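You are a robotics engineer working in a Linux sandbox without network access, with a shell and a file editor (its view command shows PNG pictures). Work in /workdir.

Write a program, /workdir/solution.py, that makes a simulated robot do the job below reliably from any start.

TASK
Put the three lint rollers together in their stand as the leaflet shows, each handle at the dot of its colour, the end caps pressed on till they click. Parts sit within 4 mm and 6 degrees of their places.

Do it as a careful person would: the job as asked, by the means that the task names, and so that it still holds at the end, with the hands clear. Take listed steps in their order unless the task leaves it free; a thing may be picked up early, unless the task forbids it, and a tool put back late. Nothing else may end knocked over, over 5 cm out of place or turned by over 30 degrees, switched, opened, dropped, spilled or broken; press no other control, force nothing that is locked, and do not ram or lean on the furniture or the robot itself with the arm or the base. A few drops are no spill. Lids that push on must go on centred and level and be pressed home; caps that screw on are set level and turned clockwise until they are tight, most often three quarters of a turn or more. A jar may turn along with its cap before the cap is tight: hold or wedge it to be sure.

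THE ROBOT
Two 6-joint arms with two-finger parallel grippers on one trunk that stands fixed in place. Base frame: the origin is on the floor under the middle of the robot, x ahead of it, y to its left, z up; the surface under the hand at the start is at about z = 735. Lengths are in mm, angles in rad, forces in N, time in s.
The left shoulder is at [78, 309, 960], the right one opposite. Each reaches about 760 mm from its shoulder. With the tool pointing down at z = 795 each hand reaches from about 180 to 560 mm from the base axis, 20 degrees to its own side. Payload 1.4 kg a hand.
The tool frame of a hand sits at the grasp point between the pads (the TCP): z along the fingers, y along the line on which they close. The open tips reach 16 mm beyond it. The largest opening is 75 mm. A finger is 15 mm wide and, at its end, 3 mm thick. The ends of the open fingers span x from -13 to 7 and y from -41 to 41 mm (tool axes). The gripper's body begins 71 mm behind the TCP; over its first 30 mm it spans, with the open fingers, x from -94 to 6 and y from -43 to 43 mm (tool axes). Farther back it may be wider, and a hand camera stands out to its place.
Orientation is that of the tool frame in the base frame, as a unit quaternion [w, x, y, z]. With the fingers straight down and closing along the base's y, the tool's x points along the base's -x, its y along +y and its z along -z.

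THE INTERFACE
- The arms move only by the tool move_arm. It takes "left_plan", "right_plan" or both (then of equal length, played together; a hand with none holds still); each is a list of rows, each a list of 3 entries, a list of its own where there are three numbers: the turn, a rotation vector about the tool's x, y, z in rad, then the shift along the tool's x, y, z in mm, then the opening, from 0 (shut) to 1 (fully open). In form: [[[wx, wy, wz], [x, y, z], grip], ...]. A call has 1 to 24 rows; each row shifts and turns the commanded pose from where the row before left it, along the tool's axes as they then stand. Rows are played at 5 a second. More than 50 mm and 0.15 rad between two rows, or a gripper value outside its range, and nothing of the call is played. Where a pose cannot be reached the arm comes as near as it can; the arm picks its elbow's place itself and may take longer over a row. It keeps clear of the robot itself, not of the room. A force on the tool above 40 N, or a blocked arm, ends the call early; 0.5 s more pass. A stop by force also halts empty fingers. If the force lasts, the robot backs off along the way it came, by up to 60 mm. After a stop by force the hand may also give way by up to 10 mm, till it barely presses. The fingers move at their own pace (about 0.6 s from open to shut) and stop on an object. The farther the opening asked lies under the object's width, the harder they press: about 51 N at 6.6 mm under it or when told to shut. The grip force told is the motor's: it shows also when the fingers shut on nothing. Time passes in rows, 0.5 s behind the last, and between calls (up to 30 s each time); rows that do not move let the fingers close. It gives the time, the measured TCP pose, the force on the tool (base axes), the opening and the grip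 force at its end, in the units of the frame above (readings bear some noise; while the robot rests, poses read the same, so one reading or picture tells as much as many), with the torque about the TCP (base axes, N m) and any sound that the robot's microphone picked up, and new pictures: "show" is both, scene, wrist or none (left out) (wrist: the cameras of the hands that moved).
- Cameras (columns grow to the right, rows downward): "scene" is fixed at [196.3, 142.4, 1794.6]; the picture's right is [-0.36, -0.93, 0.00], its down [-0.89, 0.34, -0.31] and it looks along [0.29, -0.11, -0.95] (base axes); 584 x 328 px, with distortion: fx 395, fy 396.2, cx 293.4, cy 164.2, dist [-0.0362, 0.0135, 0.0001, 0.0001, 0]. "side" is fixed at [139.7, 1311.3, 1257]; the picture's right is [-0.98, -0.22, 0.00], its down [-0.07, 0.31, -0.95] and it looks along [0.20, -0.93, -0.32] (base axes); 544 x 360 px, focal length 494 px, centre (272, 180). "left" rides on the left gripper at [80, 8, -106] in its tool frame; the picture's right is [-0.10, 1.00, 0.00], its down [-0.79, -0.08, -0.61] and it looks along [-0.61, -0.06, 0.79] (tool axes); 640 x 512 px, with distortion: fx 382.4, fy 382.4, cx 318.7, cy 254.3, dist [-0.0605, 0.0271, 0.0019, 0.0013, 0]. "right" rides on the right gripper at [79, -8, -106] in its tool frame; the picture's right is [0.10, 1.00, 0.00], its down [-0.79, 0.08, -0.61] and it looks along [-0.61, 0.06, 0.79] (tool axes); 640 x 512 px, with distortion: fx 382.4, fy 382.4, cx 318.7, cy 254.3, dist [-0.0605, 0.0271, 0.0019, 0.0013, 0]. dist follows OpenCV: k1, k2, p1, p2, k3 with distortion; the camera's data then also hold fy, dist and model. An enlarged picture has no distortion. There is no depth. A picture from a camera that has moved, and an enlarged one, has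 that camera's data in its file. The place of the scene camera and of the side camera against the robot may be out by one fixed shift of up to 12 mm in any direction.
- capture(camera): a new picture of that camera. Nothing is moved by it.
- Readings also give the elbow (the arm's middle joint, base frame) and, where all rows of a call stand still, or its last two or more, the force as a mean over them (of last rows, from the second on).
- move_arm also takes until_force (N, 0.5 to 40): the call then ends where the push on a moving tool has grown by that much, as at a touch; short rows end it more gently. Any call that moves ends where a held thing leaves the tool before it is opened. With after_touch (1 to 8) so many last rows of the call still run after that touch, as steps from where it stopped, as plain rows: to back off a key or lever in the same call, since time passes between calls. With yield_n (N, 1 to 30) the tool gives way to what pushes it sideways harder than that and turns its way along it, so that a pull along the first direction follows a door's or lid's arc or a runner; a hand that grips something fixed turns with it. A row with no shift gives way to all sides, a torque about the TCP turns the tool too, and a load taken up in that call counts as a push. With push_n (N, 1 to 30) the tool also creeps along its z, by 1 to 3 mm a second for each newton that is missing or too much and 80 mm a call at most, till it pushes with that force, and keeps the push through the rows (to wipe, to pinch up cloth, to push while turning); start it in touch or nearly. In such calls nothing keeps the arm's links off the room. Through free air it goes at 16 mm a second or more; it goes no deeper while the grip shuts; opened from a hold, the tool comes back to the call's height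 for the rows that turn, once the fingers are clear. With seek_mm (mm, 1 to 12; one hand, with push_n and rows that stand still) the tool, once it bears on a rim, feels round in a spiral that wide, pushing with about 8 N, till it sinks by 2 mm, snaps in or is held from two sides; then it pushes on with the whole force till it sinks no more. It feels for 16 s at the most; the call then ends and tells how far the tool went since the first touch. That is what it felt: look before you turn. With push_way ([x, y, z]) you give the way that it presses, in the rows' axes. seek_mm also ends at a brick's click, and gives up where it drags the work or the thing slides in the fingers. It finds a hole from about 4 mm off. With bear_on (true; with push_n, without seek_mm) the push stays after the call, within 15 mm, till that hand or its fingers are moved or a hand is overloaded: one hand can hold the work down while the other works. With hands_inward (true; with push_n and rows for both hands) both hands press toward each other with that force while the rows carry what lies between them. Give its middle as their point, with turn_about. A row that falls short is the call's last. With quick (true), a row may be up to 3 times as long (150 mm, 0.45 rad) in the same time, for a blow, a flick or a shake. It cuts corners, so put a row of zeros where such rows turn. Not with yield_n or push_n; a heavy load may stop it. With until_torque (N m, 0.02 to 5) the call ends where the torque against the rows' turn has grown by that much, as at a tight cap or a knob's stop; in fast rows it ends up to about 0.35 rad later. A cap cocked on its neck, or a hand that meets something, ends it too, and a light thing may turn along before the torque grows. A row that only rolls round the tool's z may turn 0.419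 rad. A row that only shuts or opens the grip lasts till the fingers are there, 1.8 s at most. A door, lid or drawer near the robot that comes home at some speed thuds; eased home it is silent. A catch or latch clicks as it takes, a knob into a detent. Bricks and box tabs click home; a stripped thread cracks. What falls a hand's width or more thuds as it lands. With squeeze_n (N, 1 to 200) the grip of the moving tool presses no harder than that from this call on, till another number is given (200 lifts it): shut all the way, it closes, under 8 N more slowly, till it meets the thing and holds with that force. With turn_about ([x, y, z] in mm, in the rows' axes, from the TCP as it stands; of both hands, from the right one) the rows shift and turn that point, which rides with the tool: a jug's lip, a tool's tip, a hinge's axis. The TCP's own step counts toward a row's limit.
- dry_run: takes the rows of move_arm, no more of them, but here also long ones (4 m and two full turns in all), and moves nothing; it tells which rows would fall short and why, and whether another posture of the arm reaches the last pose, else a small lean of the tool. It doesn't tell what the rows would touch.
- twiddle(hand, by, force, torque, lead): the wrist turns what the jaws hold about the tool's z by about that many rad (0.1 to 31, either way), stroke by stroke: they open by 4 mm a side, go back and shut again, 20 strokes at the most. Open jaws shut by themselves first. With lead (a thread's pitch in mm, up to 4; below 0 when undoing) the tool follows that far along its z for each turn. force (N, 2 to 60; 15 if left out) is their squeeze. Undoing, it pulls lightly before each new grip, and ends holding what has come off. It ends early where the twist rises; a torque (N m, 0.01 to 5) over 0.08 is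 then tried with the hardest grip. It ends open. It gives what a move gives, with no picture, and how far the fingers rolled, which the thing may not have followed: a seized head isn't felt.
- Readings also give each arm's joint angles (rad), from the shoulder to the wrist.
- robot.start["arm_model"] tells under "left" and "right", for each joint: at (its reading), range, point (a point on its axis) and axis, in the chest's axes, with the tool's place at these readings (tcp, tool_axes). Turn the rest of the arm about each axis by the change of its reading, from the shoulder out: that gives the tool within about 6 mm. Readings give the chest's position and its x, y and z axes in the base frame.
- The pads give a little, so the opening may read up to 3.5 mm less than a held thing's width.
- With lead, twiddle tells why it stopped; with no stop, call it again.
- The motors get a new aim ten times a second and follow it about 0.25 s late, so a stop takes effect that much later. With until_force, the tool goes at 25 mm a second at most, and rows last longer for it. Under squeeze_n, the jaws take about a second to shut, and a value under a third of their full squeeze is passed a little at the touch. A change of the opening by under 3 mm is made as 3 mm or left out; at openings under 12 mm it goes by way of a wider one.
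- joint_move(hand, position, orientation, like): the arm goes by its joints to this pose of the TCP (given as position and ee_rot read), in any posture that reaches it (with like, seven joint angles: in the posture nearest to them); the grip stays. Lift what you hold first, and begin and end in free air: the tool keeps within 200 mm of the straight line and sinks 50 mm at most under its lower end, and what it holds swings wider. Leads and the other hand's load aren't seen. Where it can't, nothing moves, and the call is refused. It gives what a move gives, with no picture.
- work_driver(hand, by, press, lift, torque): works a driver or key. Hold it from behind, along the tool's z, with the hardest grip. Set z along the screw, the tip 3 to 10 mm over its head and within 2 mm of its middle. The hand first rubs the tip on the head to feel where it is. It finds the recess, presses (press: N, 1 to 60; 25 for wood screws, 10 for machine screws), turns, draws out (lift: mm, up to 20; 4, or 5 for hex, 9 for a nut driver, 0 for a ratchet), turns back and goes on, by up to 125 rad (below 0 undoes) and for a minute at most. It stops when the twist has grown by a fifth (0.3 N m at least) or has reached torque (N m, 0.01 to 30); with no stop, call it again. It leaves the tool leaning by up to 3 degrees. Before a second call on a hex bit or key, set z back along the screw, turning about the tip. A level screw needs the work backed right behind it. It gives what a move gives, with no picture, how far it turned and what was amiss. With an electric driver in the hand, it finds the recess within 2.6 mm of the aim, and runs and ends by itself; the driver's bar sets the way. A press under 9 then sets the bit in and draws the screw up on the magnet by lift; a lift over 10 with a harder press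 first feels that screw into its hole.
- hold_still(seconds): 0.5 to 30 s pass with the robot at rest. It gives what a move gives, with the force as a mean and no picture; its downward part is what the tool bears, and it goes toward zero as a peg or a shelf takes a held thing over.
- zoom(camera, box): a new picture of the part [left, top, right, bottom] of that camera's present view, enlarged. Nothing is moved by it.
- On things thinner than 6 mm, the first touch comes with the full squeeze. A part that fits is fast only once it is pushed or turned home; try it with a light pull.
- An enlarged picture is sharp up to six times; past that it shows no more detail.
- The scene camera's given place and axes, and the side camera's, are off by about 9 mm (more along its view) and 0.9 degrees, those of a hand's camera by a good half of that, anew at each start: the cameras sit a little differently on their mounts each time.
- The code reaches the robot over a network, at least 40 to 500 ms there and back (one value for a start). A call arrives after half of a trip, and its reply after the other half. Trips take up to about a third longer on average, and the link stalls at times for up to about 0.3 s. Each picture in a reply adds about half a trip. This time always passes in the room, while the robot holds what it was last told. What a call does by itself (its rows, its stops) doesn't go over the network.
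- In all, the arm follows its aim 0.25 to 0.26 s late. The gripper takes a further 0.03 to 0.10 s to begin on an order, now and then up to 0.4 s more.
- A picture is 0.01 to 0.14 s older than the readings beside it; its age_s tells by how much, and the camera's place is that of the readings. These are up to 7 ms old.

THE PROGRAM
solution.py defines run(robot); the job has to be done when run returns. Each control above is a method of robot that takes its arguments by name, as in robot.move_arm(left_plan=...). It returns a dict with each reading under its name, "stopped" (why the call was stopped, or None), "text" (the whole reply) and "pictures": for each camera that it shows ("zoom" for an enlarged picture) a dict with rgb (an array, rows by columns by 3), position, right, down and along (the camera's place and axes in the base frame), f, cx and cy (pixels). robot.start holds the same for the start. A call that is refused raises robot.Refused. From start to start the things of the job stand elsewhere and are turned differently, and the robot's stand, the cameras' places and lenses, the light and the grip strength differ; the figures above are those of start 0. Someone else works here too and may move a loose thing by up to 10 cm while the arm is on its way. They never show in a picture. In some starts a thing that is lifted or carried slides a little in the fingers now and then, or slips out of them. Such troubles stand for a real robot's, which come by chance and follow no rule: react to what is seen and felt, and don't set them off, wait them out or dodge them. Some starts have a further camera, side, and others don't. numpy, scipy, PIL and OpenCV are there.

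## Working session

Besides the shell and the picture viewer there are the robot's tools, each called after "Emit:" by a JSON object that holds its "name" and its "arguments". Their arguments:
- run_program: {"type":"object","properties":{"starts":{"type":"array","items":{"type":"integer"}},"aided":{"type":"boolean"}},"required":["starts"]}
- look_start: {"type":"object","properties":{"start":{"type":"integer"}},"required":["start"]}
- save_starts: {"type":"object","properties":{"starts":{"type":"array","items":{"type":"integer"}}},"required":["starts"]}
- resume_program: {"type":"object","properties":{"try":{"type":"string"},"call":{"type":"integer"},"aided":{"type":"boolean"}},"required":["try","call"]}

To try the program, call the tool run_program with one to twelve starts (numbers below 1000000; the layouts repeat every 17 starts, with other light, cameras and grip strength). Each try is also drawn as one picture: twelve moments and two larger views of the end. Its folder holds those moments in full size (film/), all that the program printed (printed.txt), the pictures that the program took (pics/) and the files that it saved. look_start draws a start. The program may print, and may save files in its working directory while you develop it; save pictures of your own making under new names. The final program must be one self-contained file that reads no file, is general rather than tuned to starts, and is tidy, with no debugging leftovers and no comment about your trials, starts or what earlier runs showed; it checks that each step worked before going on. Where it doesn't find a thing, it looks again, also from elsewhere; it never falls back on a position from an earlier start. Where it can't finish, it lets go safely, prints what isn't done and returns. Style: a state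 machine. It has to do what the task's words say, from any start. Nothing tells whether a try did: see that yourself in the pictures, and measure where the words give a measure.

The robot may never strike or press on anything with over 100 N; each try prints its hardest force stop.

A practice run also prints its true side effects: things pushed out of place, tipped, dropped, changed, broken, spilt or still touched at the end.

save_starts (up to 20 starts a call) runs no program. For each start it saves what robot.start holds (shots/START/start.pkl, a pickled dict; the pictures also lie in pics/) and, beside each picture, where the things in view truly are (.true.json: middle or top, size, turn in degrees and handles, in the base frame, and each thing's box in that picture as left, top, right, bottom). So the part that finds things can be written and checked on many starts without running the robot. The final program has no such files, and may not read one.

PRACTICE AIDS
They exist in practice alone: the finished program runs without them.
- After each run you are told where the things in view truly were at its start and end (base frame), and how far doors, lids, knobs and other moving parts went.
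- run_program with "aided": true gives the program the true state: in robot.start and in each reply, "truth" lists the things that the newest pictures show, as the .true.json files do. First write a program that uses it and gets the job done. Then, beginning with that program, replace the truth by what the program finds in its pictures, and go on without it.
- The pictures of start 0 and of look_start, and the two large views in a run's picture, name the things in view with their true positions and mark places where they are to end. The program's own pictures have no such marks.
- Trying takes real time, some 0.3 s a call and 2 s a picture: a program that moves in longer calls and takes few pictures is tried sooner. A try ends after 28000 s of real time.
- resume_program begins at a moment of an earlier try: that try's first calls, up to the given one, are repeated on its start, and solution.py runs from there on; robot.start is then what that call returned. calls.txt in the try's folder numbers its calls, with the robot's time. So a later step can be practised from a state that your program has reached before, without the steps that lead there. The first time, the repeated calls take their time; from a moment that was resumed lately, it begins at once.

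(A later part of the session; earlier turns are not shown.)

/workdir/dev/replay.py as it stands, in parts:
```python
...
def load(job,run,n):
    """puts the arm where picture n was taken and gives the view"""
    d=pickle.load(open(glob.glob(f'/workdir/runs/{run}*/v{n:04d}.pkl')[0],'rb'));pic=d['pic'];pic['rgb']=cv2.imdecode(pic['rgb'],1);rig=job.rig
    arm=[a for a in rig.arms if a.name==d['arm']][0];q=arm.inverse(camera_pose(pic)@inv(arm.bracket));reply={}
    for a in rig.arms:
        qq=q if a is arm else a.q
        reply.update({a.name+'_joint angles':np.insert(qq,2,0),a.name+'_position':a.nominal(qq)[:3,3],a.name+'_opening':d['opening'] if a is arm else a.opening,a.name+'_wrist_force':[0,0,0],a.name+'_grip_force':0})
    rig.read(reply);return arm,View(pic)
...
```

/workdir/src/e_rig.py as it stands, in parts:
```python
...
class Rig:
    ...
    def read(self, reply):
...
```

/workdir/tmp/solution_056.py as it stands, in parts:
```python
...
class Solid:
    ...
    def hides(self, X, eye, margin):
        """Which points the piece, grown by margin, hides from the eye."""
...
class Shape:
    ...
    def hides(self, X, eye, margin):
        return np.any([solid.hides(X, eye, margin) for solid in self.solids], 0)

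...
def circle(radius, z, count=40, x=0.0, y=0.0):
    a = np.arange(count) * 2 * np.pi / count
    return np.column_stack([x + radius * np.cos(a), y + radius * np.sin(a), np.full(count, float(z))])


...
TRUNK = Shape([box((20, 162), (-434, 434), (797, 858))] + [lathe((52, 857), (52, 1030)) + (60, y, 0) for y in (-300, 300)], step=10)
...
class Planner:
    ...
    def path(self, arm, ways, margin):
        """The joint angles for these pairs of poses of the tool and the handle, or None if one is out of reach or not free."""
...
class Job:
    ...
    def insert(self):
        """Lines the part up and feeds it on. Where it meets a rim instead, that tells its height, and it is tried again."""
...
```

```bash
cd /workdir && grep -n "    def see(self" -A48 src/e_rig.py; grep -n "^class Fit" -A95 src/c_vision.py; ls runs/056_start1014 | head -20; ls runs/056_start1014/pics | sed -n 1,5p; cat dev/show.sh
```

```text
257:    def see(self, view, camera, part, still=False):
258-        """Follows a part, also where it has shifted a little, unless it is taken to be still.
259-
260-        True: it is seen; False: it is not where it should be; None: the picture does not tell.
261-        """
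262-        edges, guess = self.visible(view, camera, part), inv(camera.pose) @ part.pose
263-        doubt, slack = self.filter.doubt(camera, part), part.slack() * (not still)
264-        fit = Fit(view, edges, guess, doubt)
265-        if fit.expected < 30:
266-            return None
267-        if not (fit.good and fit.share > 0.8 and fit.support > 0.4 and fit.surprise < 15):
268-            shifted = Fit(view, edges, guess, doubt + slack)
269-            better = not fit.good or shifted.share > fit.share + 0.08 or shifted.support > fit.support + 0.3
270-            enough = shifted.count > (80 if part.kind == "stand" else 25)
271-            if shifted.good and shifted.share > 0.7 and enough and (better or fit.surprise > 15):
272-                fit = shifted
273-                self.filter.loosen(part.at, slack)
274-            elif not fit.good:
275-                return None if max(fit.share, shifted.share) > 0.6 else False
276-        self.take_in(camera, part, fit)
277-        return True
278-
279-    def take_in(self, camera, part, fit):
280-        telling = np.r_[np.ones(5), part.kind not in ROUND]
281-        self.filter.observe(camera, part, fit.T, fit.info * np.outer(telling, telling), fit.slope * telling)
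282-        if part.kind == "cap" and part.parent is self.world and self.wrong_face(fit.view, camera, part, fit.T):
283-            part.T = part.T @ pose(DOWN, CAP_HEIGHT * UP)
284-            self.filter.forget(part.at, part.on_table(10, 5))
285-
286-    def wrong_face(self, view, camera, cap, T):
287-        """Whether a cap shows its dark hole where it should show its plain top, or the other way round."""
288-        eye = inv(T)[:3, 3]
289-        face = CAP_HEIGHT * (eye[2] > 0)
290-        rings = np.vstack([circle(radius, face, 12) for radius in (1.2, 2.4, 3.6, 8.5, 9.5)])
291-        if abs(unit(eye - face * UP)[2]) < 0.25 or not self.unhidden(view, camera, cap)(T, rings).all():
292-            return False
293-        light = view.colours(view.pixels(apply(T, rings))).sum(1)
294-        return (np.percentile(light[:36], 25) < 0.68 * np.percentile(light[36:], 25)) == (face > 0)
295-
296-    def see_fingers(self, view, arm):
297-        """Finds how the camera sits on the hand."""
298-        fit = Fit(view, lambda T: finger_edges(arm.opening), inv(arm.camera.T), self.filter.doubt(arm.camera, arm))
299-        if fit.good:
300-            self.filter.observe(arm.camera, arm, fit.T, fit.info / 2, fit.slope / 2)
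301-        return fit.good
302-
303-    def see_slab(self, view):
304-        """Finds how the scene camera sits against the robot."""
305-        guess = inv(self.scene.pose)
90:class Fit:
91-    """A pose in the camera's frame as the edges give it, starting from a guess with a covariance.
92-
93-    share: how many of the expected edge points were found; support: the same for those that fix the
94-    least certain direction; surprise: the squared distance from the guess, in standard deviations.
95-    """
96-
97-    def __init__(self, view, edges, guess, cov):
98-        self.view, self.edges, self.guess, self.cov = view, edges, guess, cov + spread(0.1, 0.15)
99-        self.T, self.count, self.share, self.support, self.surprise = guess, 0, 0.0, 0.0, 0.0
100-        X, D = edges(guess)
101-        self.expected = len(X)
102-        if len(X) < 12:
103-            return
104-        u, normal, J = view.project(guess, X, D)
105-        doubt = np.sqrt(np.einsum("nij,jk,nik->n", J, cov, J).mean())
106-        starts = self.search(u, normal, J, doubt) if doubt > 2.5 else [np.zeros(6)]
107-        results = [self.refine(guess @ twist(start), 4.0 if doubt > 1.5 else 2.5) for start in starts]
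108-        self.T, self.count, self.share, self.support, self.surprise, self.info, self.slope = max(
109-            results, key=lambda result: result[2] + 0.3 * result[3] - 0.004 * result[4])
110-
111-    @property
112-    def good(self):
113-        return bool(self.share > 0.6 and self.support > 0.2 and self.count >= 20 and self.surprise < 30)
114-
115-    def search(self, u, normal, J, doubt):
116-        """A few distinct twists at which the edges of the picture run like those of the shape."""
117-        keep = RNG.permutation(len(u))[:100]
118-        u, J, wanted = u[keep], J[keep], double_angle(normal[keep])
119-        root = np.linalg.cholesky(self.cov)
120-        moves = (J @ root).reshape(-1, 6).T
121-
122-        def merit(z, blur):
123-            found = sample(self.view.field(blur), u + (z @ moves).reshape(len(z), -1, 2))
124-            return (found * wanted).sum(-1).mean(1) * blur - 0.004 * (z * z).sum(1)
125-
126-        z = 1.4 * RNG.standard_normal((int(np.clip(30 * doubt ** 2, 500, 24000)), 6))
127-        z = z[np.argsort(-merit(z, 3))[:40]]
128-        for size, blur in ((4, 3), (2.5, 3), (2, 1.5), (1, 1.5)):
129-            tries = z[:, None] + RNG.standard_normal((len(z), 30, 6)) * min(size / doubt, 0.7)
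130-            merits = merit(tries.reshape(-1, 6), blur).reshape(len(z), -1)
131-            z = tries[np.arange(len(z)), merits.argmax(1)][np.argsort(-merits.max(1))]
132-        chosen = []
133-        for candidate in z:
134-            if len(chosen) < 3 and all(((candidate - other) @ moves).std() > 3 for other in chosen):
135-                chosen.append(candidate)
136-        return [root @ candidate for candidate in chosen]
137-
138-    def refine(self, T, reach):
139-        """Draws the shape onto the nearest edges. A seventh unknown is how much fatter it looks than it is."""
140-        prior = block_diag(np.linalg.inv(self.cov), 1 / 0.35 ** 2)
141-        for reach in (reach, reach, 2.0, 1.5, 1.3, 1.3):
142-            X, D = self.edges(T)
143-            if len(X) < 12:
144-                return T, 0, 0.0, 0.0, 0.0, None, None
145-            u, normal, J = self.view.project(T, X, D)
146-            offset, contrast = self.view.find_edges(u, normal, reach)
147-            A = np.column_stack([np.einsum("ni,nij->nj", normal, J), np.ones(len(X))])
148-            moved, step = np.r_[untwist(inv(self.guess) @ T), 0], np.zeros(7)
149-            worth = min(0.5, 30 / len(X)) / 0.35 ** 2    # neighbouring points share their errors
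150-            for _ in range(5):
151-                weight = worth * contrast / (1 + ((offset - A @ step) / (0.6 * reach)) ** 2) ** 2
152-                info = A.T @ (A * weight[:, None])
153-                step = np.linalg.solve(info + prior, A.T @ (weight * offset) - prior @ moved)
154-            T = T @ twist(step[:6])
155-        rest = offset - A @ step
156-        found = (np.abs(rest) < 1.0) & (contrast > 0.3)
157-        support = eigvalsh(worth * A[found].T @ A[found] + prior, worth * A.T @ A + prior)[0]
158-        moved = untwist(inv(self.guess) @ T)
159-        info = info[:6, :6] - np.outer(info[6, :6], info[6, :6]) / (info + prior)[6, 6]
160-        return T, found.sum(), found.mean(), support, moved @ prior[:6, :6] @ moved, info, A[:, :6].T @ (weight * rest)
161-
162-
163-def sweep(view, eye, shape, tilt, roll, turns, count=8):
164-    """Poses on the table at which the shape's edges run like those in the picture, the likeliest first."""
165-    (near, far), (right, left) = AREA
166-    grid = box(np.arange(-60, 60, 3), np.arange(-60, 60, 3), [0])
167-    field, found = view.field(3), []
168-    for x, y, turn in itertools.product(np.arange(near + 60, far + 60, 120), np.arange(right + 60, left + 60, 120), turns):
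169-        placed = resting(shape, rot(turn * DEG * UP) @ rot([0, tilt * DEG, 0]) @ rot(roll * DEG * UP), (x, y))
170-        T = inv(eye) @ placed
171-        if T[2, 3] < 50 or not view.shows(view.pixels(T[:3, 3]), -90 * view.f[0] / T[2, 3]):
172-            continue
173-        X, D = shape.edges(inv(T)[:3, 3])
174-        keep = np.linspace(0, len(X) - 1, 64).astype(int)
175-        u, normal, J = view.project(T, X[keep], D[keep])
176-        moves = (grid @ placed[:3, :3] @ J[..., :3].reshape(-1, 3).T).reshape(len(grid), -1, 2)
177-        merit = sample(field, u + moves).reshape(len(grid), -1) @ double_angle(normal).ravel()
178-        peaks = np.flatnonzero(merit == cv2.dilate(merit.reshape(40, 40), np.ones((9, 9))).ravel())
179-        found += [(merit[k], shift(*grid[k]) @ placed) for k in peaks[np.argsort(-merit[peaks])[:4]]]
180-    chosen = []
181-    for _, T in sorted(found, key=lambda entry: -entry[0]):
182-        if len(chosen) < count and all(np.linalg.norm(T[:3, 3] - other[:3, 3]) > 15 for other in chosen):
183-            chosen.append(T)
184-    return chosen
calls.txt
dev.txt
film
film.png
first.pkl
job0000_survey.pkl
job0022_choose.pkl
job0030_choose.pkl
job0129_choose.pkl
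job0141_bring.pkl
job0147_insert.pkl
job0154_seat.pkl
job0157_check.pkl
job0160_choose.pkl
job0194_choose.pkl
job0205_bring.pkl
job0211_insert.pkl
job0217_seat.pkl
job0220_check.pkl
job0223_choose.pkl
000_left.json
000_left.png
000_right.json
000_right.png
000_scene.json
#!/bin/bash
# show.sh [run] : condensed log
d=${1:-$(ls -d /workdir/runs/* | tail -1)}; [ -d "$d" ] || d=$(ls -d /workdir/runs/$1* | tail -1)
grep -v -E "^ +v[0-9]+ \w+ True \[[^]]*\] \[ *-?[0-9.]+ +-?[0-9.]+ +-?[0-9.]+ +-?[0-9.]+ +-?[0-9.]+ +-?[0-9.]+ *\]$" $d/dev.txt | grep -v "^   find" | tr -s ' ' | sed 's/; the commanded pose now.*//' | cut -c1-175
```

```bash
cd /workdir && ls runs/056_start1014/pics | grep -E "^(38[89]|39[0-4])"; grep -n "def visible" -B22 -A16 src/e_rig.py; sed -n 388,395p runs/056_start1014/calls.txt | cut -c1-150
```

```text
388_left.json
388_left.png
225-                return self.slide(arm, T, step=15)
226-        return None
227-
228-    # ---- looking
229-
230-    def unhidden(self, view, camera, part):
231-        """A function that tells which points of the part the camera sees, if the part has the pose T in its frame."""
232-        others = [(other.shape, inv(other.pose) @ part.pose, 1.2) for other in self.parts if not (other is part or other.lost)]
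233-        others.append((TRUNK, part.pose, 15))
234-        if camera is self.scene:
235-            others += [(shape, inv(T) @ part.pose, 10) for arm in self.arms for shape, T in arm.limbs(arm.q)[:2]]
236-        hands = [(hand_shape(round(arm.opening), camera is self.scene), inv(arm.pose) @ camera.pose)
237-                 for arm in self.arms if camera in (self.scene, arm.camera)]
238-
239-        def sees(T, X):
240-            seen = view.shows(view.pixels(apply(T, X))) & (apply(T, X)[:, 2] > 30)
241-            for shape, into, margin in others + [(hand, at @ T, 1.2) for hand, at in hands]:
242-                if seen.any():
243-                    seen[seen] = ~shape.hides(apply(into, X[seen]), apply(into, inv(T)[:3, 3]), margin)
244-            return seen
245-        return sees
246-
247:    def visible(self, view, camera, part):
248-        """The edges of the part that the camera can see, as a function of its pose in the camera's frame."""
249-        sees = self.unhidden(view, camera, part)
250-
251-        def edges(T):
252-            X, D = part.shape.edges(inv(T)[:3, 3])
253-            seen = sees(T, X)
254-            return X[seen], D[seen]
255-        return edges
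256-
257-    def see(self, view, camera, part, still=False):
258-        """Follows a part, also where it has shifted a little, unless it is taken to be still.
259-
260-        True: it is seen; False: it is not where it should be; None: the picture does not tell.
261-        """
262-        edges, guess = self.visible(view, camera, part), inv(camera.pose) @ part.pose
263-        doubt, slack = self.filter.doubt(camera, part), part.slack() * (not still)
388 589.9 s capture
389 591.7 s move_arm
390 591.8 s capture
391 593.9 s move_arm
392 595.4 s move_arm
393 595.5 s capture
394 597.3 s move_arm
395 598.1 s joint_move
```

```bash
cd /workdir && ls runs/056_start1014/pics | wc -l; ls runs/056_start1014/pics | grep png | tr '\n' ' ' | cut -c1-1500; ls runs/056_start1014 | grep -v "^job" ; sed -n 1,135p dev/log.py
```

```text
402
000_left.png 000_right.png 000_scene.png 000_side.png 006_zoom.png 007_zoom.png 008_zoom.png 009_zoom.png 010_zoom.png 012_zoom.png 013_zoom.png 014_zoom.png 015_zoom.png 016_zoom.png 017_zoom.png 018_zoom.png 019_zoom.png 020_zoom.png 021_zoom.png 022_zoom.png 023_scene.png 024_scene.png 028_left.png 029_left.png 033_left.png 034_left.png 038_left.png 041_left.png 044_left.png 049_left.png 140_left.png 144_left.png 145_zoom.png 147_zoom.png 151_left.png 154_left.png 157_left.png 159_left.png 161_left.png 164_left.png 167_left.png 171_left.png 173_left.png 175_left.png 185_left.png 188_left.png 191_left.png 194_left.png 198_left.png 211_left.png 215_left.png 216_zoom.png 218_zoom.png 222_left.png 226_left.png 228_left.png 231_left.png 234_left.png 237_left.png 240_left.png 243_left.png 245_left.png 253_left.png 257_left.png 260_left.png 262_left.png 275_left.png 294_left.png 297_left.png 298_zoom.png 300_zoom.png 304_left.png 307_left.png 309_left.png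 312_left.png 315_left.png 318_left.png 321_left.png 323_left.png 325_left.png 340_left.png 343_left.png 345_left.png 349_left.png 352_left.png 355_left.png 357_left.png 359_left.png 369_left.png 372_left.png 374_left.png 377_left.png 380_left.png 383_left.png 386_left.png 388_left.png 397_left.png 400_left.png 402_left.png 405_left.png 408_left.png 411_left.png 413_left.png 415_left.png 426_left.png 429_left.png 431_left.png 434_left.png 438_zoom.png 439_zoom.png 440_zoom.png 441_zoom.png 442_zoom.png 443_zoom.png 444_zoom.png 4
calls.txt
dev.txt
film
film.png
first.pkl
map0022.jpg
map0410.jpg
map0493.jpg
over0022.pkl
over0022.png
over0410.pkl
over0410.png
over0493.pkl
over0493.png
pics
printed.txt
solution.py
v0025.jpg
v0025.pkl
v0026.jpg
v0026.pkl
v0029.jpg
v0029.pkl
v0030.jpg
v0030.pkl
v0033.jpg
v0033.pkl
v0036.jpg
v0036.pkl
v0038.jpg
v0038.pkl
v0042.jpg
v0042.pkl
v0119.jpg
v0119.pkl
v0122.jpg
v0122.pkl
v0129.jpg
v0129.pkl
v0132.jpg
v0132.pkl
v0136.jpg
v0136.pkl
v0138.jpg
v0138.pkl
v0141.jpg
v0141.pkl
v0144.jpg
v0144.pkl
v0147.jpg
v0147.pkl
v0149.jpg
v0149.pkl
v0151.jpg
v0151.pkl
v0160.jpg
v0160.pkl
v0163.jpg
v0163.pkl
v0166.jpg
v0166.pkl
v0168.jpg
v0168.pkl
v0172.jpg
v0172.pkl
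v0184.jpg
v0184.pkl
v0187.jpg
v0187.pkl
v0194.jpg
v0194.pkl
v0197.jpg
v0197.pkl
v0199.jpg
v0199.pkl
v0202.jpg
v0202.pkl
v0205.jpg
v0205.pkl
v0208.jpg
v0208.pkl
v0211.jpg
v0211.pkl
v0213.jpg
v0213.pkl
v0215.jpg
v0215.pkl
v0223.jpg
v0223.pkl
v0226.jpg
v0226.pkl
v0229.jpg
v0229.pkl
v0231.jpg
v0231.pkl
v0243.jpg
v0243.pkl
v0260.jpg
v0260.pkl
v0263.jpg
v0263.pkl
v0270.jpg
v0270.pkl
v0273.jpg
v0273.pkl
v0275.jpg
v0275.pkl
v0277.jpg
v0277.pkl
v0280.jpg
v0280.pkl
v0283.jpg
v0283.pkl
v0286.jpg
v0286.pkl
v0288.jpg
v0288.pkl
v0290.jpg
v0290.pkl
v0304.jpg
v0304.pkl
v0307.jpg
v0307.pkl
v0309.jpg
v0309.pkl
v0312.jpg
v0312.pkl
v0315.jpg
v0315.pkl
v0318.jpg
v0318.pkl
v0320.jpg
v0320.pkl
v0322.jpg
v0322.pkl
v0331.jpg
v0331.pkl
v0334.jpg
v0334.pkl
v0336.jpg
v0336.pkl
v0339.jpg
v0339.pkl
v0342.jpg
v0342.pkl
v0345.jpg
v0345.pkl
v0347.jpg
v0347.pkl
v0349.jpg
v0349.pkl
v0358.jpg
v0358.pkl
v0361.jpg
v0361.pkl
v0363.jpg
v0363.pkl
v0365.jpg
v0365.pkl
v0368.jpg
v0368.pkl
v0371.jpg
v0371.pkl
v0373.jpg
v0373.pkl
v0375.jpg
v0375.pkl
v0385.jpg
v0385.pkl
v0388.jpg
v0388.pkl
v0390.jpg
v0390.pkl
v0393.jpg
v0393.pkl
v0414.jpg
v0414.pkl
v0416.jpg
v0416.pkl
v0419.jpg
v0419.pkl
v0422.jpg
v0422.pkl
v0425.jpg
v0425.pkl
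v0427.jpg
v0427.pkl
v0429.jpg
v0429.pkl
v0443.jpg
v0443.pkl
v0446.jpg
v0446.pkl
v0448.jpg
v0448.pkl
v0450.jpg
v0450.pkl
v0453.jpg
v0453.pkl
v0456.jpg
v0456.pkl
v0458.jpg
v0458.pkl
v0460.jpg
v0460.pkl
v0468.jpg
v0468.pkl
v0471.jpg
v0471.pkl
v0473.jpg
v0473.pkl
v0476.jpg
v0476.pkl
v0496.jpg
v0496.pkl
v0497.jpg
v0497.pkl
v0500.jpg
v0500.pkl
v0501.jpg
v0501.pkl
v0504.jpg
v0504.pkl
v0506.jpg
v0506.pkl
v0509.jpg
v0509.pkl
v0512.jpg
v0512.pkl
v0515.jpg
v0515.pkl
v0517.jpg
v0517.pkl
v0521.jpg
v0521.pkl
v0534.jpg
v0534.pkl
v0540.jpg
v0540.pkl
v0542.jpg
v0542.pkl
v0548.jpg
v0548.pkl
v0551.jpg
v0551.pkl
v0554.jpg
v0554.pkl
v0556.jpg
v0556.pkl
v0558.jpg
v0558.pkl
v0572.jpg
v0572.pkl
v0575.jpg
v0575.pkl
v0577.jpg
v0577.pkl
v0581.jpg
v0581.pkl
v0584.jpg
v0584.pkl
v0587.jpg
v0587.pkl
v0589.jpg
v0589.pkl
v0591.jpg
v0591.pkl
v0603.jpg
v0603.pkl
v0608.jpg
v0608.pkl
v0610.jpg
v0610.pkl
v0622.jpg
v0622.pkl
v0625.jpg
v0625.pkl
v0628.jpg
v0628.pkl
v0632.jpg
v0632.pkl
v0638.jpg
v0638.pkl
v0640.jpg
v0640.pkl
v0645.jpg
v0645.pkl
v0648.jpg
v0648.pkl
v0651.jpg
v0651.pkl
v0653.jpg
v0653.pkl
v0655.jpg
v0655.pkl
v0666.jpg
v0666.pkl
v0669.jpg
v0669.pkl
v0672.jpg
v0672.pkl
v0675.jpg
v0675.pkl
# ---- development only
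import pickle,time,os,sys,traceback
np.set_printoptions(precision=2,suppress=True,linewidth=220)
LOG=open('dev.txt','w');SHOTS=[];CUR={}
def say(*a):
    print(*[f'{x:.2f}' if isinstance(x,(float,np.floating)) else x for x in a],file=LOG,flush=True)
def tw(d): return np.r_[d[:3],d[3:]/DEG]
class Spy:
    def __init__(s,robot): s.r=robot;s.start=robot.start;s.Refused=robot.Refused;s.n=0;s.t=0;s.truth=robot.start.get('truth');s.last=robot.start
    def __getattr__(s,name):
        def call(**k):
            out=getattr(s.r,name)(**k);s.n+=1
            if 'truth' in out: s.truth=out['truth']
            if 'time' in out and 'left_position' in out: s.t=out['time'];s.last=out
            extra=[l for l in out['text'].split('\n') if not l.startswith(('stops so far','left_','right_','time','chest','left j','right j','truth'))] if name not in('capture','zoom') else []
            if out.get('stopped') or extra: say(f'   #{s.n} {name}',out.get('stopped'),'|',' '.join(extra)[:300])
            if out.get('pictures'): CUR['pic']=list(out['pictures'].values())[0]
            return out
        return call
_capture=Rig.capture
def capture(self,arm,*a,**k):
    v=_capture(self,arm,*a,**k);name=arm.name;v.n=self.robot.n;v.marks=[];v.pic=CUR['pic'];v.arm=name;v.opening=arm.opening;v.mount=arm.camera.T.copy();flush();SHOTS.append(v);return v
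Rig.capture=capture
def flush():
    while SHOTS:
        v=SHOTS.pop();im=v.rgb.copy()
        for name,T,X,good in v.marks:
            for p in v.pixels(apply(T,X)): cv2.circle(im,(int(p[0]*8),int(p[1]*8)),7,(0,255,0) if good else (255,0,255),-1,cv2.LINE_AA,3)
        cv2.imwrite(f'v{v.n:04d}.jpg',im[...,::-1],[1,85])
        pickle.dump(dict(pic={**v.pic,'rgb':cv2.imencode('.png',v.rgb)[1]},marks=v.marks,arm=v.arm,opening=v.opening,mount=v.mount),open(f'v{v.n:04d}.pkl','wb'))
_Fit=Fit.__init__
def fit_init(self,*a,**k):
    _Fit(self,*a,**k);CUR.setdefault('fits',[]).append(self)
Fit.__init__=fit_init
def name_of(r,p): return p.kind+str([q for q in r.parts if q.kind==p.kind].index(p))
def report(view,name,good):
    fits=CUR.get('fits',[])
    if not fits: return
    f=max(fits,key=lambda f:f.share)
    if hasattr(view,'marks'): view.marks.append((name,f.T,f.edges(f.T)[0],good))
    say(f'     v{getattr(view,"n",0)} {name} {good}',' '.join(f'[{f.count} {f.share:.2f} u{f.support:.2f} s{f.surprise:.0f}]' for f in fits),np.round(tw(untwist(inv(f.guess)@f.T)),1))
_see=Rig.see
def see(self,view,camera,part,*a,**k):
    CUR['fits']=[];good=_see(self,view,camera,part,*a,**k)
    if good is not None or CUR['fits'][0].expected>=30: report(view,name_of(self,part),good)
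    return good
Rig.see=see
_sf=Rig.see_fingers
def see_fingers(self,view,arm):
    CUR['fits']=[];good=_sf(self,view,arm);report(view,'fingers',good);return good
Rig.see_fingers=see_fingers
def side(r,P,z=5,cam='side'):
    c=r.robot.start['pictures'].get(cam)
    if c is None: return
    d=np.array(P)-c['position'];H,W=c['rgb'].shape[:2]
    u=c['cx']+c['f']*(d@c['right'])/(d@c['along']);v=c['cy']+c['f']*(d@c['down'])/(d@c['along'])
    u=np.clip(u,W/z/2,W-W/z/2-.01);v=np.clip(v,H/z/2,H-H/z/2-.01)
    p=r.robot.zoom(camera=cam,box=[float(b) for b in(u-W/z/2,v-H/z/2,u+W/z/2,v+H/z/2)])['pictures']['zoom']
    cv2.imwrite(f's{r.robot.n:04d}.jpg',p['rgb'][...,::-1])

def watch(r,P,z=4):
    state(r,JOB.arm,'  watch')
    if os.path.exists('/workdir/tmp/zoom'): side(r,P,z)
def state(r,a,tag):
    extra=''
    if a.held:
        h=a.held;extra=f'| in hand {np.round(apply(h.T,(0,0,KINDS[h.kind].pinches[0][0])),1)} a{np.degrees(np.arctan2(-h.T[0,2],-h.T[2,2])):.0f} tilt {np.degrees(np.arccos(min(1,h.pose[2,2]))):.1f}'
        if JOB.socket is not None and np.linalg.norm(JOB.place(0)[:2,3]-h.pose[:2,3])<30:
            z=JOB.height();extra+=f' off {np.round((h.pose-JOB.place(min(z,KINDS[h.kind].mouth)))[:2,3],1)} h{z:.1f}'
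    if a.held and a.held.kind=='handle' and r.robot.truth:
        t=min((t for t in (r.robot.truth['things'] if isinstance(r.robot.truth,dict) else r.robot.truth) if 'centre' in t),key=lambda t:np.linalg.norm(t['centre']-a.held.middle));extra+=f' true {np.round(t["centre"]-a.held.middle,1)}'
    say(f'#{r.robot.n} t{r.robot.t}',tag,a.name[0],np.round(a.pose[:3,3]),'p%.0f'%np.degrees(np.arccos(-a.pose[2,2])),'o',a.opening,'g',r.robot.last[a.name+'_grip_force'],'F',a.force,extra)
def traced(name):
    f=getattr(Job,name)
    def g(self):
        state(self.rig,self.arm,name.upper()+(' '+name_of(self.rig,self.part) if self.part else ''))
        if name in SNAP: snap(self,name)
        try: return f(self)
        except Trouble as t: say('!!!! TROUBLE',t);raise
    g.__name__=name;setattr(Job,name,g)
for _n in 'survey bring choose calibrate fetch raise_handle stand_handle release lift set_down put_back insert seat check recover finish search press give_up inspect'.split():
    if hasattr(Job,_n): traced(_n)
_plan=Planner.plan
def plan(self):
    t=time.process_time();p=_plan(self);g=None if p.hold is None else self.part.pose@p.hold;say('   plan',name_of(self.rig,self.part),np.round(self.part.middle),p.merit,p.arm and p.arm.name,'' if g is None else 'pitch %.0f yaw %.0f'%(np.degrees(np.arctan2(-g[2,0],-g[2,2])),np.degrees(heading(g[:3,1]))-90),'' if p.rest is None else np.round(p.rest[:3,3]),'cpu',time.process_time()-t);return p
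Planner.plan=plan
_settle=Rig.settle
def settle(self,arm,point,target,*a,**k):
    n=self.robot.n;e=apply(arm.pose,point)-target;ok=_settle(self,arm,point,target,*a,**k);say('   settle',ok,(self.robot.n-n),np.round(e,1),'->',np.round(apply(arm.pose,point)-target,1));return ok
Rig.settle=settle
_find=Rig.find
def find(self,view,camera,part):
    CUR['fits']=[];_find(self,view,camera,part);say('   find',name_of(self,part),not part.lost,np.round(part.middle),np.sort([round(f.share,2) for f in CUR['fits']])[::-1][:5])
Rig.find=find
_clutter=Rig.note_clutter
def note_clutter(self,view):
    _clutter(self,view);n=self.robot.n;cv2.imwrite(f'over{n:04d}.png',view.rgb[...,::-1]);pickle.dump(dict(f=view.f[0],cx=view.centre[0],cy=view.centre[1],T=camera_pose(self.robot.start['pictures']['scene']),T2=self.scene.pose),open(f'over{n:04d}.pkl','wb'))
    im=view.rgb.copy();C=inv(self.scene.pose)
    for p in view.pixels(apply(C,self.clutter)): cv2.circle(im,(int(p[0]),int(p[1])),3,(255,0,255),-1)
    for part in self.parts:
        if not part.lost:
            for p in view.pixels(apply(C@part.pose,part.shape.edges(inv(C@part.pose)[:3,3])[0])): cv2.circle(im,(int(p[0]),int(p[1])),2,(0,255,0),-1)
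    cv2.imwrite(f'map{n:04d}.jpg',cv2.resize(im[...,::-1],None,fx=.6,fy=.6,interpolation=cv2.INTER_AREA))
Rig.note_clutter=note_clutter
SNAP=('choose','bring','insert','seat','recover','press','check','survey')
class Pk(pickle.Pickler):
    def persistent_id(s,o):
        if isinstance(o,Spy): return 'spy'
        if isinstance(o,Shape): return 'S'+[k for k in SHAPES if SHAPES[k] is o][0]
        if isinstance(o,type) and globals().get(o.__name__) is o: return 'C'+o.__name__
class Un(pickle.Unpickler):
    def persistent_load(s,i): return s.spy if i=='spy' else SHAPES[i[1:]] if i[0]=='S' else globals()[i[1:]]
    def find_class(s,m,n): return globals()[n] if n in('Plan','Job','Rig','Filter','Frame','Arm','Part','View') else super().find_class(m,n)
def snap(job,name):
    try:
        with open(f'job{job.rig.robot.n:04d}_{name}.pkl','wb') as f: Pk(f).dump(job)
    except Exception as e: say('snap failed',repr(e)[:200])
def restore(robot):
    """resume: /workdir/tmp/resume names a job pickle"""
    path=open('/workdir/tmp/resume').read().strip();spy=Spy(robot);base=os.path.basename(path)
    spy.n=int(base[3:7]);spy.t=robot.start.get('time',0);spy.start=pickle.load(open(os.path.dirname(path)+'/first.pkl','rb'));spy.last=spy.start
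    pickle.dump(spy.start,open('first.pkl','wb'))
    u=Un(open(path,'rb'));u.spy=spy;job=u.load()
    for a in job.rig.arms:
        if not hasattr(a,'bracket'): a.bracket=inv(a.nominal(np.delete(spy.start[a.name+'_joint angles'],2)))@camera_pose(spy.start['pictures'][a.name])
    job.rig.sounds=getattr(job.rig,'sounds',[])
    return job,base[8:-4]
def run(robot):
    global JOB
    t0=time.time()
    try:
        if robot.start.get('time',1)>0:
            JOB,first=restore(robot)
            if 'experiment' in globals(): experiment(JOB)
            else: JOB.run(getattr(JOB,first))
```

```bash
cd /workdir && python3 -c "
import cv2,numpy as np
ims=[cv2.imread(p) for p in ['runs/056_start1014/v0390.jpg','runs/056_start1014/v0393.jpg','runs/056_start1019/v0038.jpg','runs/056_start1019/v0127.jpg']]
cv2.imwrite('tmp/q.png',np.vstack([np.hstack(ims[:2]),np.hstack(ims[2:])]))"; du -sh runs; df -h . | tail -1
```

```text
21G	runs
/dev/vda        252G   23G   59G  29% /
```

View /workdir/tmp/q.png

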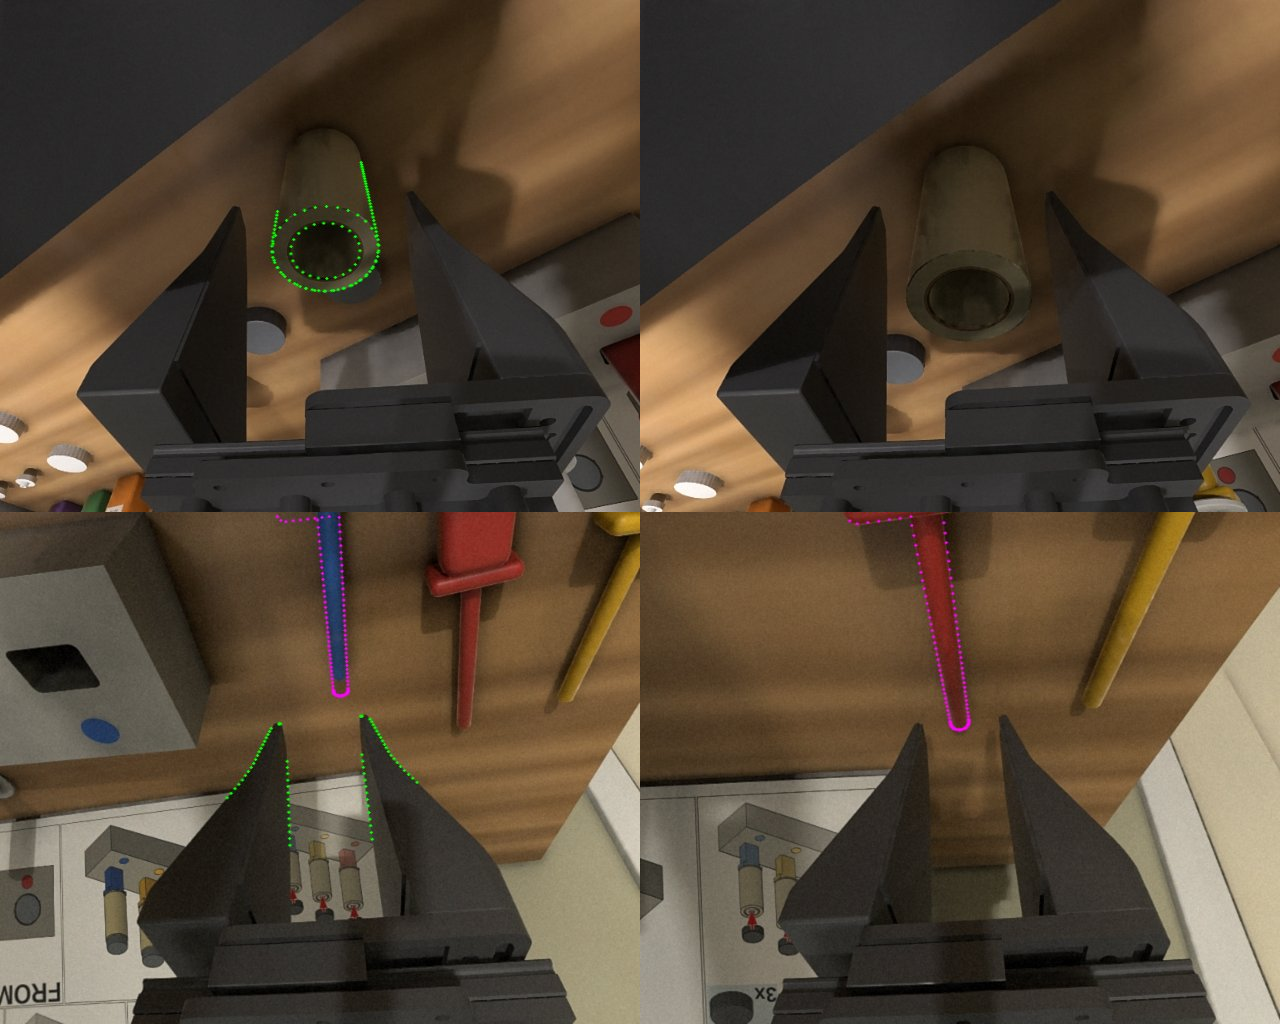

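```bash
cd /workdir && grep -n "TRUNK" src/*.py && cat > tmp/t30.py <<'E'
import pickle,numpy as np,sys
sys.path.insert(0,'.')
import importlib.util
spec=importlib.util.spec_from_file_location('s','tmp/solution_056.py');S=importlib.util.module_from_spec(spec);spec.loader.exec_module(S)
for n in (388,390,393):
    d=pickle.load(open(f'runs/056_start1014/v{n:04d}.pkl','rb'));eye=np.array(d['pic']['position'])
    X=S.circle(19,0,12);X=np.vstack([X+[226,146,z] for z in (735,770,810)])
    print(n,eye,S.TRUNK.hides(X,eye,15).mean(),S.TRUNK.hides(X,eye,0).mean())
E
python3 tmp/t30.py
```

```text
src/b_shapes.py:162:TRUNK = Shape([box((20, 162), (-434, 434), (797, 858))] + [lathe((52, 857), (52, 1030)) + (60, y, 0) for y in (-300, 300)], step=10)
src/d_model.py:200:        return min((q - self.LOW).min(), (self.HIGH - q).min(), (hand_shape(50).gap(TRUNK.cloud, self.nominal(q)) - 8) / 80)
src/e_rig.py:140:        return np.vstack([TRUNK.cloud] + [apply(part.pose, part.shape.cloud) for part in parts])
src/e_rig.py:151:        return min(min(self.clearance(cloud, T @ at, shape), shape.gap(TRUNK.cloud, read @ at) - 4) for at, shape in shapes)
src/e_rig.py:233:        others.append((TRUNK, part.pose, 15))
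src/e_rig.py:378:        return TRUNK.gap(cloud, np.eye(4)) > -15 and all(
388 [150.7 184.  953. ] 0.2222222222222222 0.0
390 [148.3 181.8 912.6] 0.8055555555555556 0.0
393 [148.3 180.2 887.4] 1.0 0.1388888888888889
```

```bash
cd /workdir && python3 - <<'E'
p='src/e_rig.py';s=open(p).read()
s=s.replace("others.append((TRUNK, part.pose, 15))","others.append((TRUNK, part.pose, 15 if camera is self.scene else 0))")
open(p,'w').write(s)
E
cat runs/0{3,4}*/printed.txt runs/056*/printed.txt 2>/dev/null | grep "^Trouble" | sort | uniq -c | sort -rn; echo; grep -l -E "(spool|refill) has slipped" runs/*/printed.txt runs/*/dev.txt | tr '\n' ' '; echo; grep -h -B3 -E "TROUBLE the (spool|refill|cap) has slipped" runs/0[345]*/dev.txt | grep -E "^#|held thing" | cut -c1-130 | tail -30; sed -n 135,150p dev/log.py
```

```text
     35 Trouble: the handle has slipped out of the fingers
     32 Trouble: there is no way to take a spool
     29 Trouble: there is no way to take a handle
     23 Trouble: the left arm was stopped on its way: out of reach
     22 Trouble: the cap does not go on
     21 Trouble: there is no place to put the cap down
     21 Trouble: no free way for the left arm
     16 Trouble: a handle is not where it was
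     12 Trouble: a spool is not where it was
      8 Trouble: a handle did not turn between the fingers
      7 Trouble: a refill is not where it was
      6 Trouble: the handle is not where it was put
      6 Trouble: a cap is not where it was
      5 Trouble: no light hold on the rod
      5 Trouble: a handle has not come up with the fingers
      4 Trouble: the cap is not where it was put
      3 Trouble: the handle does not go on
      2 Trouble: there is no way to take a cap
      2 Trouble: the refill cannot be brought to its place as it is held
      2 Trouble: the left arm was stopped on its way: stopped in row 6 (left hand): the held thing left the tool; the commanded pose is now the measured one
      2 Trouble: the handle is not seen in the fingers
      2 Trouble: the handle cannot be brought to its place as it is held
      2 Trouble: the cap has slipped out of the fingers
      2 Trouble: it found no way there; nothing moved
      2 Trouble: a pose is out of the left arm's reach
      1 Trouble: there is no way to take a refill
      1 Trouble: the stand is not where it was
      1 Trouble: the spool does not go on
      1 Trouble: the right arm was stopped on its way: out of reach
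      1 Trouble: the left arm was stopped on its way: stopped in row 8 (left hand): the held thing left the tool; the commanded pose is now the measured one
      1 Trouble: the left arm was stopped on its way: stopped in row 5 (left hand): the held thing left the tool; the commanded pose is now the measured one
      1 Trouble: the left arm was stopped on its way: stopped in row 4 (left hand): the held thing left the tool; the commanded pose is now the measured one
      1 Trouble: the left arm was stopped on its way: stopped in row 11 (left hand): the held thing left the tool; the commanded pose is now the measured one
      1 Trouble: the cap does not click
      1 Trouble: no free way for the right arm


#508 t802.1 LIFT cap0 l [354. 259. 754.] p15 o 34.40 g 34.90 F [ 0.3 -0.4  1. ] | in hand [ 0.2  0.  11.2] a15 tilt 0.2
   #509 move_arm stopped in row 5 (left hand): the held thing left the tool; the commanded pose is now the measured one | stopped 
#636 t957.4 LIFT cap2 l [357.  59. 754.] p30 o 35.10 g 38.20 F [ 0.3 -0.8 -0.8] | in hand [-0.2 -0.  12. ] a30 tilt 0.2
            else: JOB.run(getattr(JOB,first))
        else:
            pickle.dump(robot.start,open('first.pkl','wb'));JOB=Job(Spy(robot));JOB.run(JOB.survey)
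    except Exception: say(traceback.format_exc())
    flush();say('END real',time.time()-t0)
def side_check(job):
    """lateral offset (along the side picture's right) between the held part's foot and the support's top, by the side camera"""
    r=job.rig;part=job.part;c=r.robot.start['pictures'].get('side')
    if c is None: return
    side(r,part.pose[:3,3],6);v=View(CUR['pic']);cam=Frame(camera_pose(c));res=[]
    roller=job.rollers[job.socket];sup=roller[-1] if roller else None
    if sup is None: return
    f0=Fit(v,r.visible(v,cam,sup),inv(cam.pose)@sup.pose,sup.about(pose(p=sup.middle),15,1));C=sup.pose@inv(f0.T);cam=Frame(C)
    for p,z in((part,0),(roller[0],170) if part.kind!='refill' else (roller[1],79)):
        f=Fit(v,r.visible(v,cam,p),inv(C)@p.pose,p.about(pose(p=apply(p.pose,(0,0,z))),2.5,1));res.append((apply(f.T,(0,0,z))-apply(f.guess,(0,0,z)),f.count,f.share))
    say('   SIDE err(right,down)',(res[0][0]-res[1][0])[:2],[(x[1],round(x[2],2)) for x in res],f0.share)
```

```bash
cd /workdir && sed -n 30,260p src/f_plan.py
```

```text
    middle = apply(T, part.shape.centre)
    return shift(*middle) @ pose(rot(angle * UP)) @ shift(*-middle) @ T


def pitch_of(hold):
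    """The pitch in degrees of a tool that has the pose hold on an upright part."""
    return np.arctan2(-hold[2, 0], -hold[2, 2]) / DEG


class Planner:
    """Finds how to bring one part from where it is to its place."""

    def __init__(self, rig, part, place):
        self.rig, self.part, self.kind, self.place = rig, part, KINDS[part.kind], place
        self.cloud = rig.obstacles(part)
        self.crowd = np.vstack([self.cloud, rig.clutter])
        self.pinch, self.opening = self.kind.pinches[0]

    def merit(self, arm, poses, opening):
        """How well these tool poses suit the arm, by the room its joints and its hand have."""
        hand = hand_shape(opening)
        heights = apply(poses[0], hand.points[hand.points[:, 2] < 0])[:, 2] - TABLE
        if heights.min() < 6 or arm.margin(arm.inverse(poses[0])) < -0.1:
            return -np.inf
        margin = min(arm.margin(arm.solve(T, 1)) for T in poses)
        if margin < 0.06:
            return -np.inf
        gap, unknown = (min(hand.gap(cloud, T) for T in poses) for cloud in (self.cloud, self.rig.clutter))
        if gap < 4:
            return -np.inf
        aside = angle_between(poses[0][:3, 1], np.cross(UP, (poses[0] - arm.mount)[:3, 3])) / DEG
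        change = RNG.uniform(0, 5 * min(int(self.part.failures), 3))    # what has failed is tried in another way
        return min(margin, 0.2) * 50 + min(margin, 0.45) * 20 + min(gap, 20) + 0.7 * np.clip(unknown, -20, 15) - 0.08 * aside - change

    def grasps(self, T, height=None):
        """The ways to take the part from the pose T, the best first."""
        point = apply(T, (0, 0, height or self.pinch))
        point[2] = max(point[2], TABLE + 8.5)
        pad = shift(*(TIP if point[2] < TABLE + 25 or self.part.kind == "cap" else PAD))
        found = []
        for arm, pitch in itertools.product(self.rig.arms, (-28, -20, -10, 0, 8, 15, 22, 30, 38, 46, 55)):
            if abs(T[2, 2]) > 0.9:
                yaws = heading((T - arm.mount)[:3, 3]) + np.array([0, -15, 15, -30, 30, -50, 50, -70, 70, -95, 95]) * DEG
            else:
                yaws = heading(T[:3, 2]) + np.array([0, np.pi])
            tools = [pose(tool_axes(yaw, pitch * DEG), point) @ inv(pad) for yaw in yaws]
            plans = [Plan(self.merit(arm, [tool, shift(z=35) @ tool, tool @ shift(z=-65)], self.opening), arm, inv(T) @ tool, self.opening)
                     for tool in tools]
            found += [best(plans)] if self.part.kind in ROUND and len(yaws) > 2 else plans
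        return sorted((plan for plan in found if plan.merit > -np.inf), key=lambda plan: -plan.merit)

    def put(self, arm, hold, T, lift, turns):
        """The merit and the best of these turns of the pose T, for a tool that has the pose hold on the part."""
        options = []
        for turn in turns:
            tool = turned(self.part, T, turn * DEG) @ hold
            options.append((self.merit(arm, [tool, shift(z=lift) @ tool, tool @ shift(z=-60)], self.kind.width + 16), turn))
        return best(options)

    def put_on(self, arm, hold):
        """The merit and the turn for the part's place on the stand."""
        turns, pitch = range(0, 360, 15 if self.part.kind in ROUND else 180), pitch_of(hold)
        merit, turn = self.put(arm, hold, self.place(self.kind.seat), self.kind.mouth + 32 - self.kind.seat, turns)
        edge_on = max(0, pitch - 31) * (self.part.kind == "cap")    # the camera then cannot tell how far off a cap is
        return merit - 0.15 * abs(pitch - 18) - max(0, -pitch) - 2 * edge_on if -25 < pitch < 62 else -np.inf, turn

    def path(self, arm, ways, margin):
        """The joint angles for these pairs of poses of the tool and the handle, or None if one is out of reach or not free."""
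        path = []
        for tool, T in ways[::-1]:
            path.insert(0, arm.solve(tool, 2))
            if arm.margin(path[0]) < margin or min(hand_shape(8).gap(self.cloud, tool), self.part.shape.gap(self.cloud, T)) < 80 * margin:
                return None
        return path

    def raising(self, arm, tool, T, margin):
        """How to stand a lying handle up: the joint angles that raise its rod with the butt on the table,
        its pose in the hand after that, and the joint angles that turn it upright just over the table."""
        butt, pivot, rod = apply(T, (0, 0, 5)) - 4 * UP, apply(tool, PIVOT), unit(T[:3, 2] * (1, 1, 0))
        across, pitch = np.cross(rod, UP), np.arcsin(tool[:3, 2] @ rod) / DEG
        options = itertools.product(range(-10, 25, 5), range(0, 150, 30), (40, 46, 52)) if tool[:3, 0] @ rod < 0 else []
        for last, drag, lean in sorted(options, key=lambda option: np.dot(option, (8, 1, 6))):
            if drag and self.rig.inland(butt - drag * rod) < -12:
                continue
            rise, ways = (last + 90 - lean) * DEG, []
            for k in np.linspace(0.1, 1, 7):
                raised = shift(*(butt - k * (5 * rise + drag) * rod)) @ pose(rot(across * k * rise)) @ shift(*-butt)
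                tilted = rot(across * k * k * (last - pitch) * DEG) @ tool[:3, :3]
                ways.append((pose(tilted, apply(raised, pivot)) @ inv(shift(*PIVOT)), raised @ T))
            hand, handle = ways[-1]
            foot, turn = apply(handle, (0, 0, 5)), rotvec(turn_onto(handle[:3, 2], UP))
            moves = [shift(*(foot + k * (butt + 35 * rod - foot))[:2], TABLE + 18) @ pose(rot(k * turn)) @ shift(*-foot)
                     for k in np.linspace(0, 1, 5)]
            ways += [(move @ hand, move @ handle) for move in moves]
            path = self.path(arm, ways + [(ways[-1][0] @ shift(z=-35), ways[-1][1])], margin)
            if path:
                return path[:7], inv(hand) @ handle, path[7:-1]
        return None

    def direct(self, T):
        """The best plan that takes the part from the pose T straight to the stand, or that raises a lying handle."""
        if T[2, 2] > 0.9:
            pairs = [(plan, self.put_on(plan.arm, plan.hold)[0]) for plan in self.grasps(T)]
            return best(plan._replace(merit=0.7 * min(plan.merit, other) + 0.3 * max(plan.merit, other)) for plan, other in pairs)
        grasps = self.grasps(T, ROD_END) if self.part.kind == "handle" else []
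        grasps.sort(key=lambda plan: 25 * plan.hold[2, 2] - plan.merit)
        return next((plan for plan in grasps if self.raising(plan.arm, T @ plan.hold, T, 0.1)), NO_PLAN)

    def free_spots(self):
        """Clear places on the table, between those where things have been found."""
        ends = np.array(self.rig.sightings)[RNG.integers(len(self.rig.sightings), size=(400, 2)), :2]
        spots = ends[:, 0] + RNG.random((400, 1)) * (ends[:, 1] - ends[:, 0])
        room = np.minimum([np.linalg.norm(self.crowd[:, :2] - spot, axis=1).min() for spot in spots], self.rig.inland(spots) + 25)
        far = np.max([np.linalg.norm(spots - arm.mount[:2, 3], axis=1) for arm in self.rig.arms], 0)
        chosen = []
        for k in np.argsort(0.15 * far - np.minimum(room, 75)):
            if len(chosen) < 12 and room[k] > 32 and all(np.linalg.norm(spots[k] - other) > 50 for other in chosen):
                chosen.append(spots[k])
        return chosen

    def carry(self, plan, R, spot, turns):
        """The plan with the part put down at this spot, with the axes R turned by the best of these angles."""
        T = resting(self.part.shape, R, spot)
        merit, turn = self.put(plan.arm, plan.hold, T, 35, turns)
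        return plan._replace(merit=min(plan.merit, merit), rest=turned(self.part, T, turn * DEG))

    def carries(self, grasps, tilt):
        """For one free spot after another, the best plan that stands the part there, leaning by at most tilt."""
        options = []
        for plan in grasps[:24]:
            pitch = pitch_of(plan.hold) - np.clip(pitch_of(plan.hold) - 10, -tilt, tilt)
            R = tool_axes(0, pitch * DEG) @ plan.hold[:3, :3].T
            if -55 < pitch < 80:
                options.append((plan, R if tilt else turn_onto(R[:, 2], UP) @ R))
        for spot in self.free_spots:
            yield best(self.carry(plan, R, spot, range(0, 360, 20)) for plan, R in options)

    def stand_up(self, T):
        """The plan that raises the part from the lying pose T, or that sets a cap from its top onto its edge."""
        direct, grasps = self.direct(T), self.grasps(T)
        tilts = [tilt for tilt in self.kind.tilts if tilt < angle_between(T[:3, 2], UP) / DEG - 45]
        return direct if direct.arm else next((plan for tilt in tilts for plan in self.carries(grasps, tilt) if plan.merit > 0), NO_PLAN)

    def turn_round(self):
        """The plan that lays the part at another place and heading, if possible one from which it can be stood up."""
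        part, grasps, plans = self.part, self.grasps(self.part.pose), []
        for spot, turn in itertools.product(self.free_spots, range(0, 360, 30)):
            R = rot(turn * DEG * UP) @ part.pose[:3, :3]
            if part.shape.gap(self.crowd, resting(part.shape, R, spot)) > 15:
                plans.append(best(self.carry(plan, R, spot, [0]) for plan in grasps))
        plans = sorted((plan for plan in plans if plan.merit > 0), key=lambda plan: RNG.uniform(0, 10) - plan.merit)
        return next((plan for plan in plans[:25] if self.stand_up(plan.rest).merit > 25), plans[0] if plans else NO_PLAN)

    def upright(self):
        """Straight to the stand where that goes well, else by way of a better place on the table."""
        direct = self.direct(self.part.pose)
        if direct.merit > 20:
            return direct
        enough = max(direct.merit, 0) + 5
        return next((plan for plan in self.carries(self.grasps(self.part.pose), 0)
                     if plan.merit > (enough if direct.arm else -20) and self.direct(plan.rest).merit > enough), direct)

    def plan(self):
        """The next move, with the first of the part's pinches that allows one."""
        for self.pinch, self.opening in self.kind.pinches:
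            plan = self.upright() if self.part.upright else self.stand_up(self.part.pose)
            if not (plan.arm or self.part.upright):
                plan = self.turn_round()
            if plan.merit > -np.inf:
                return plan
        return NO_PLAN
```

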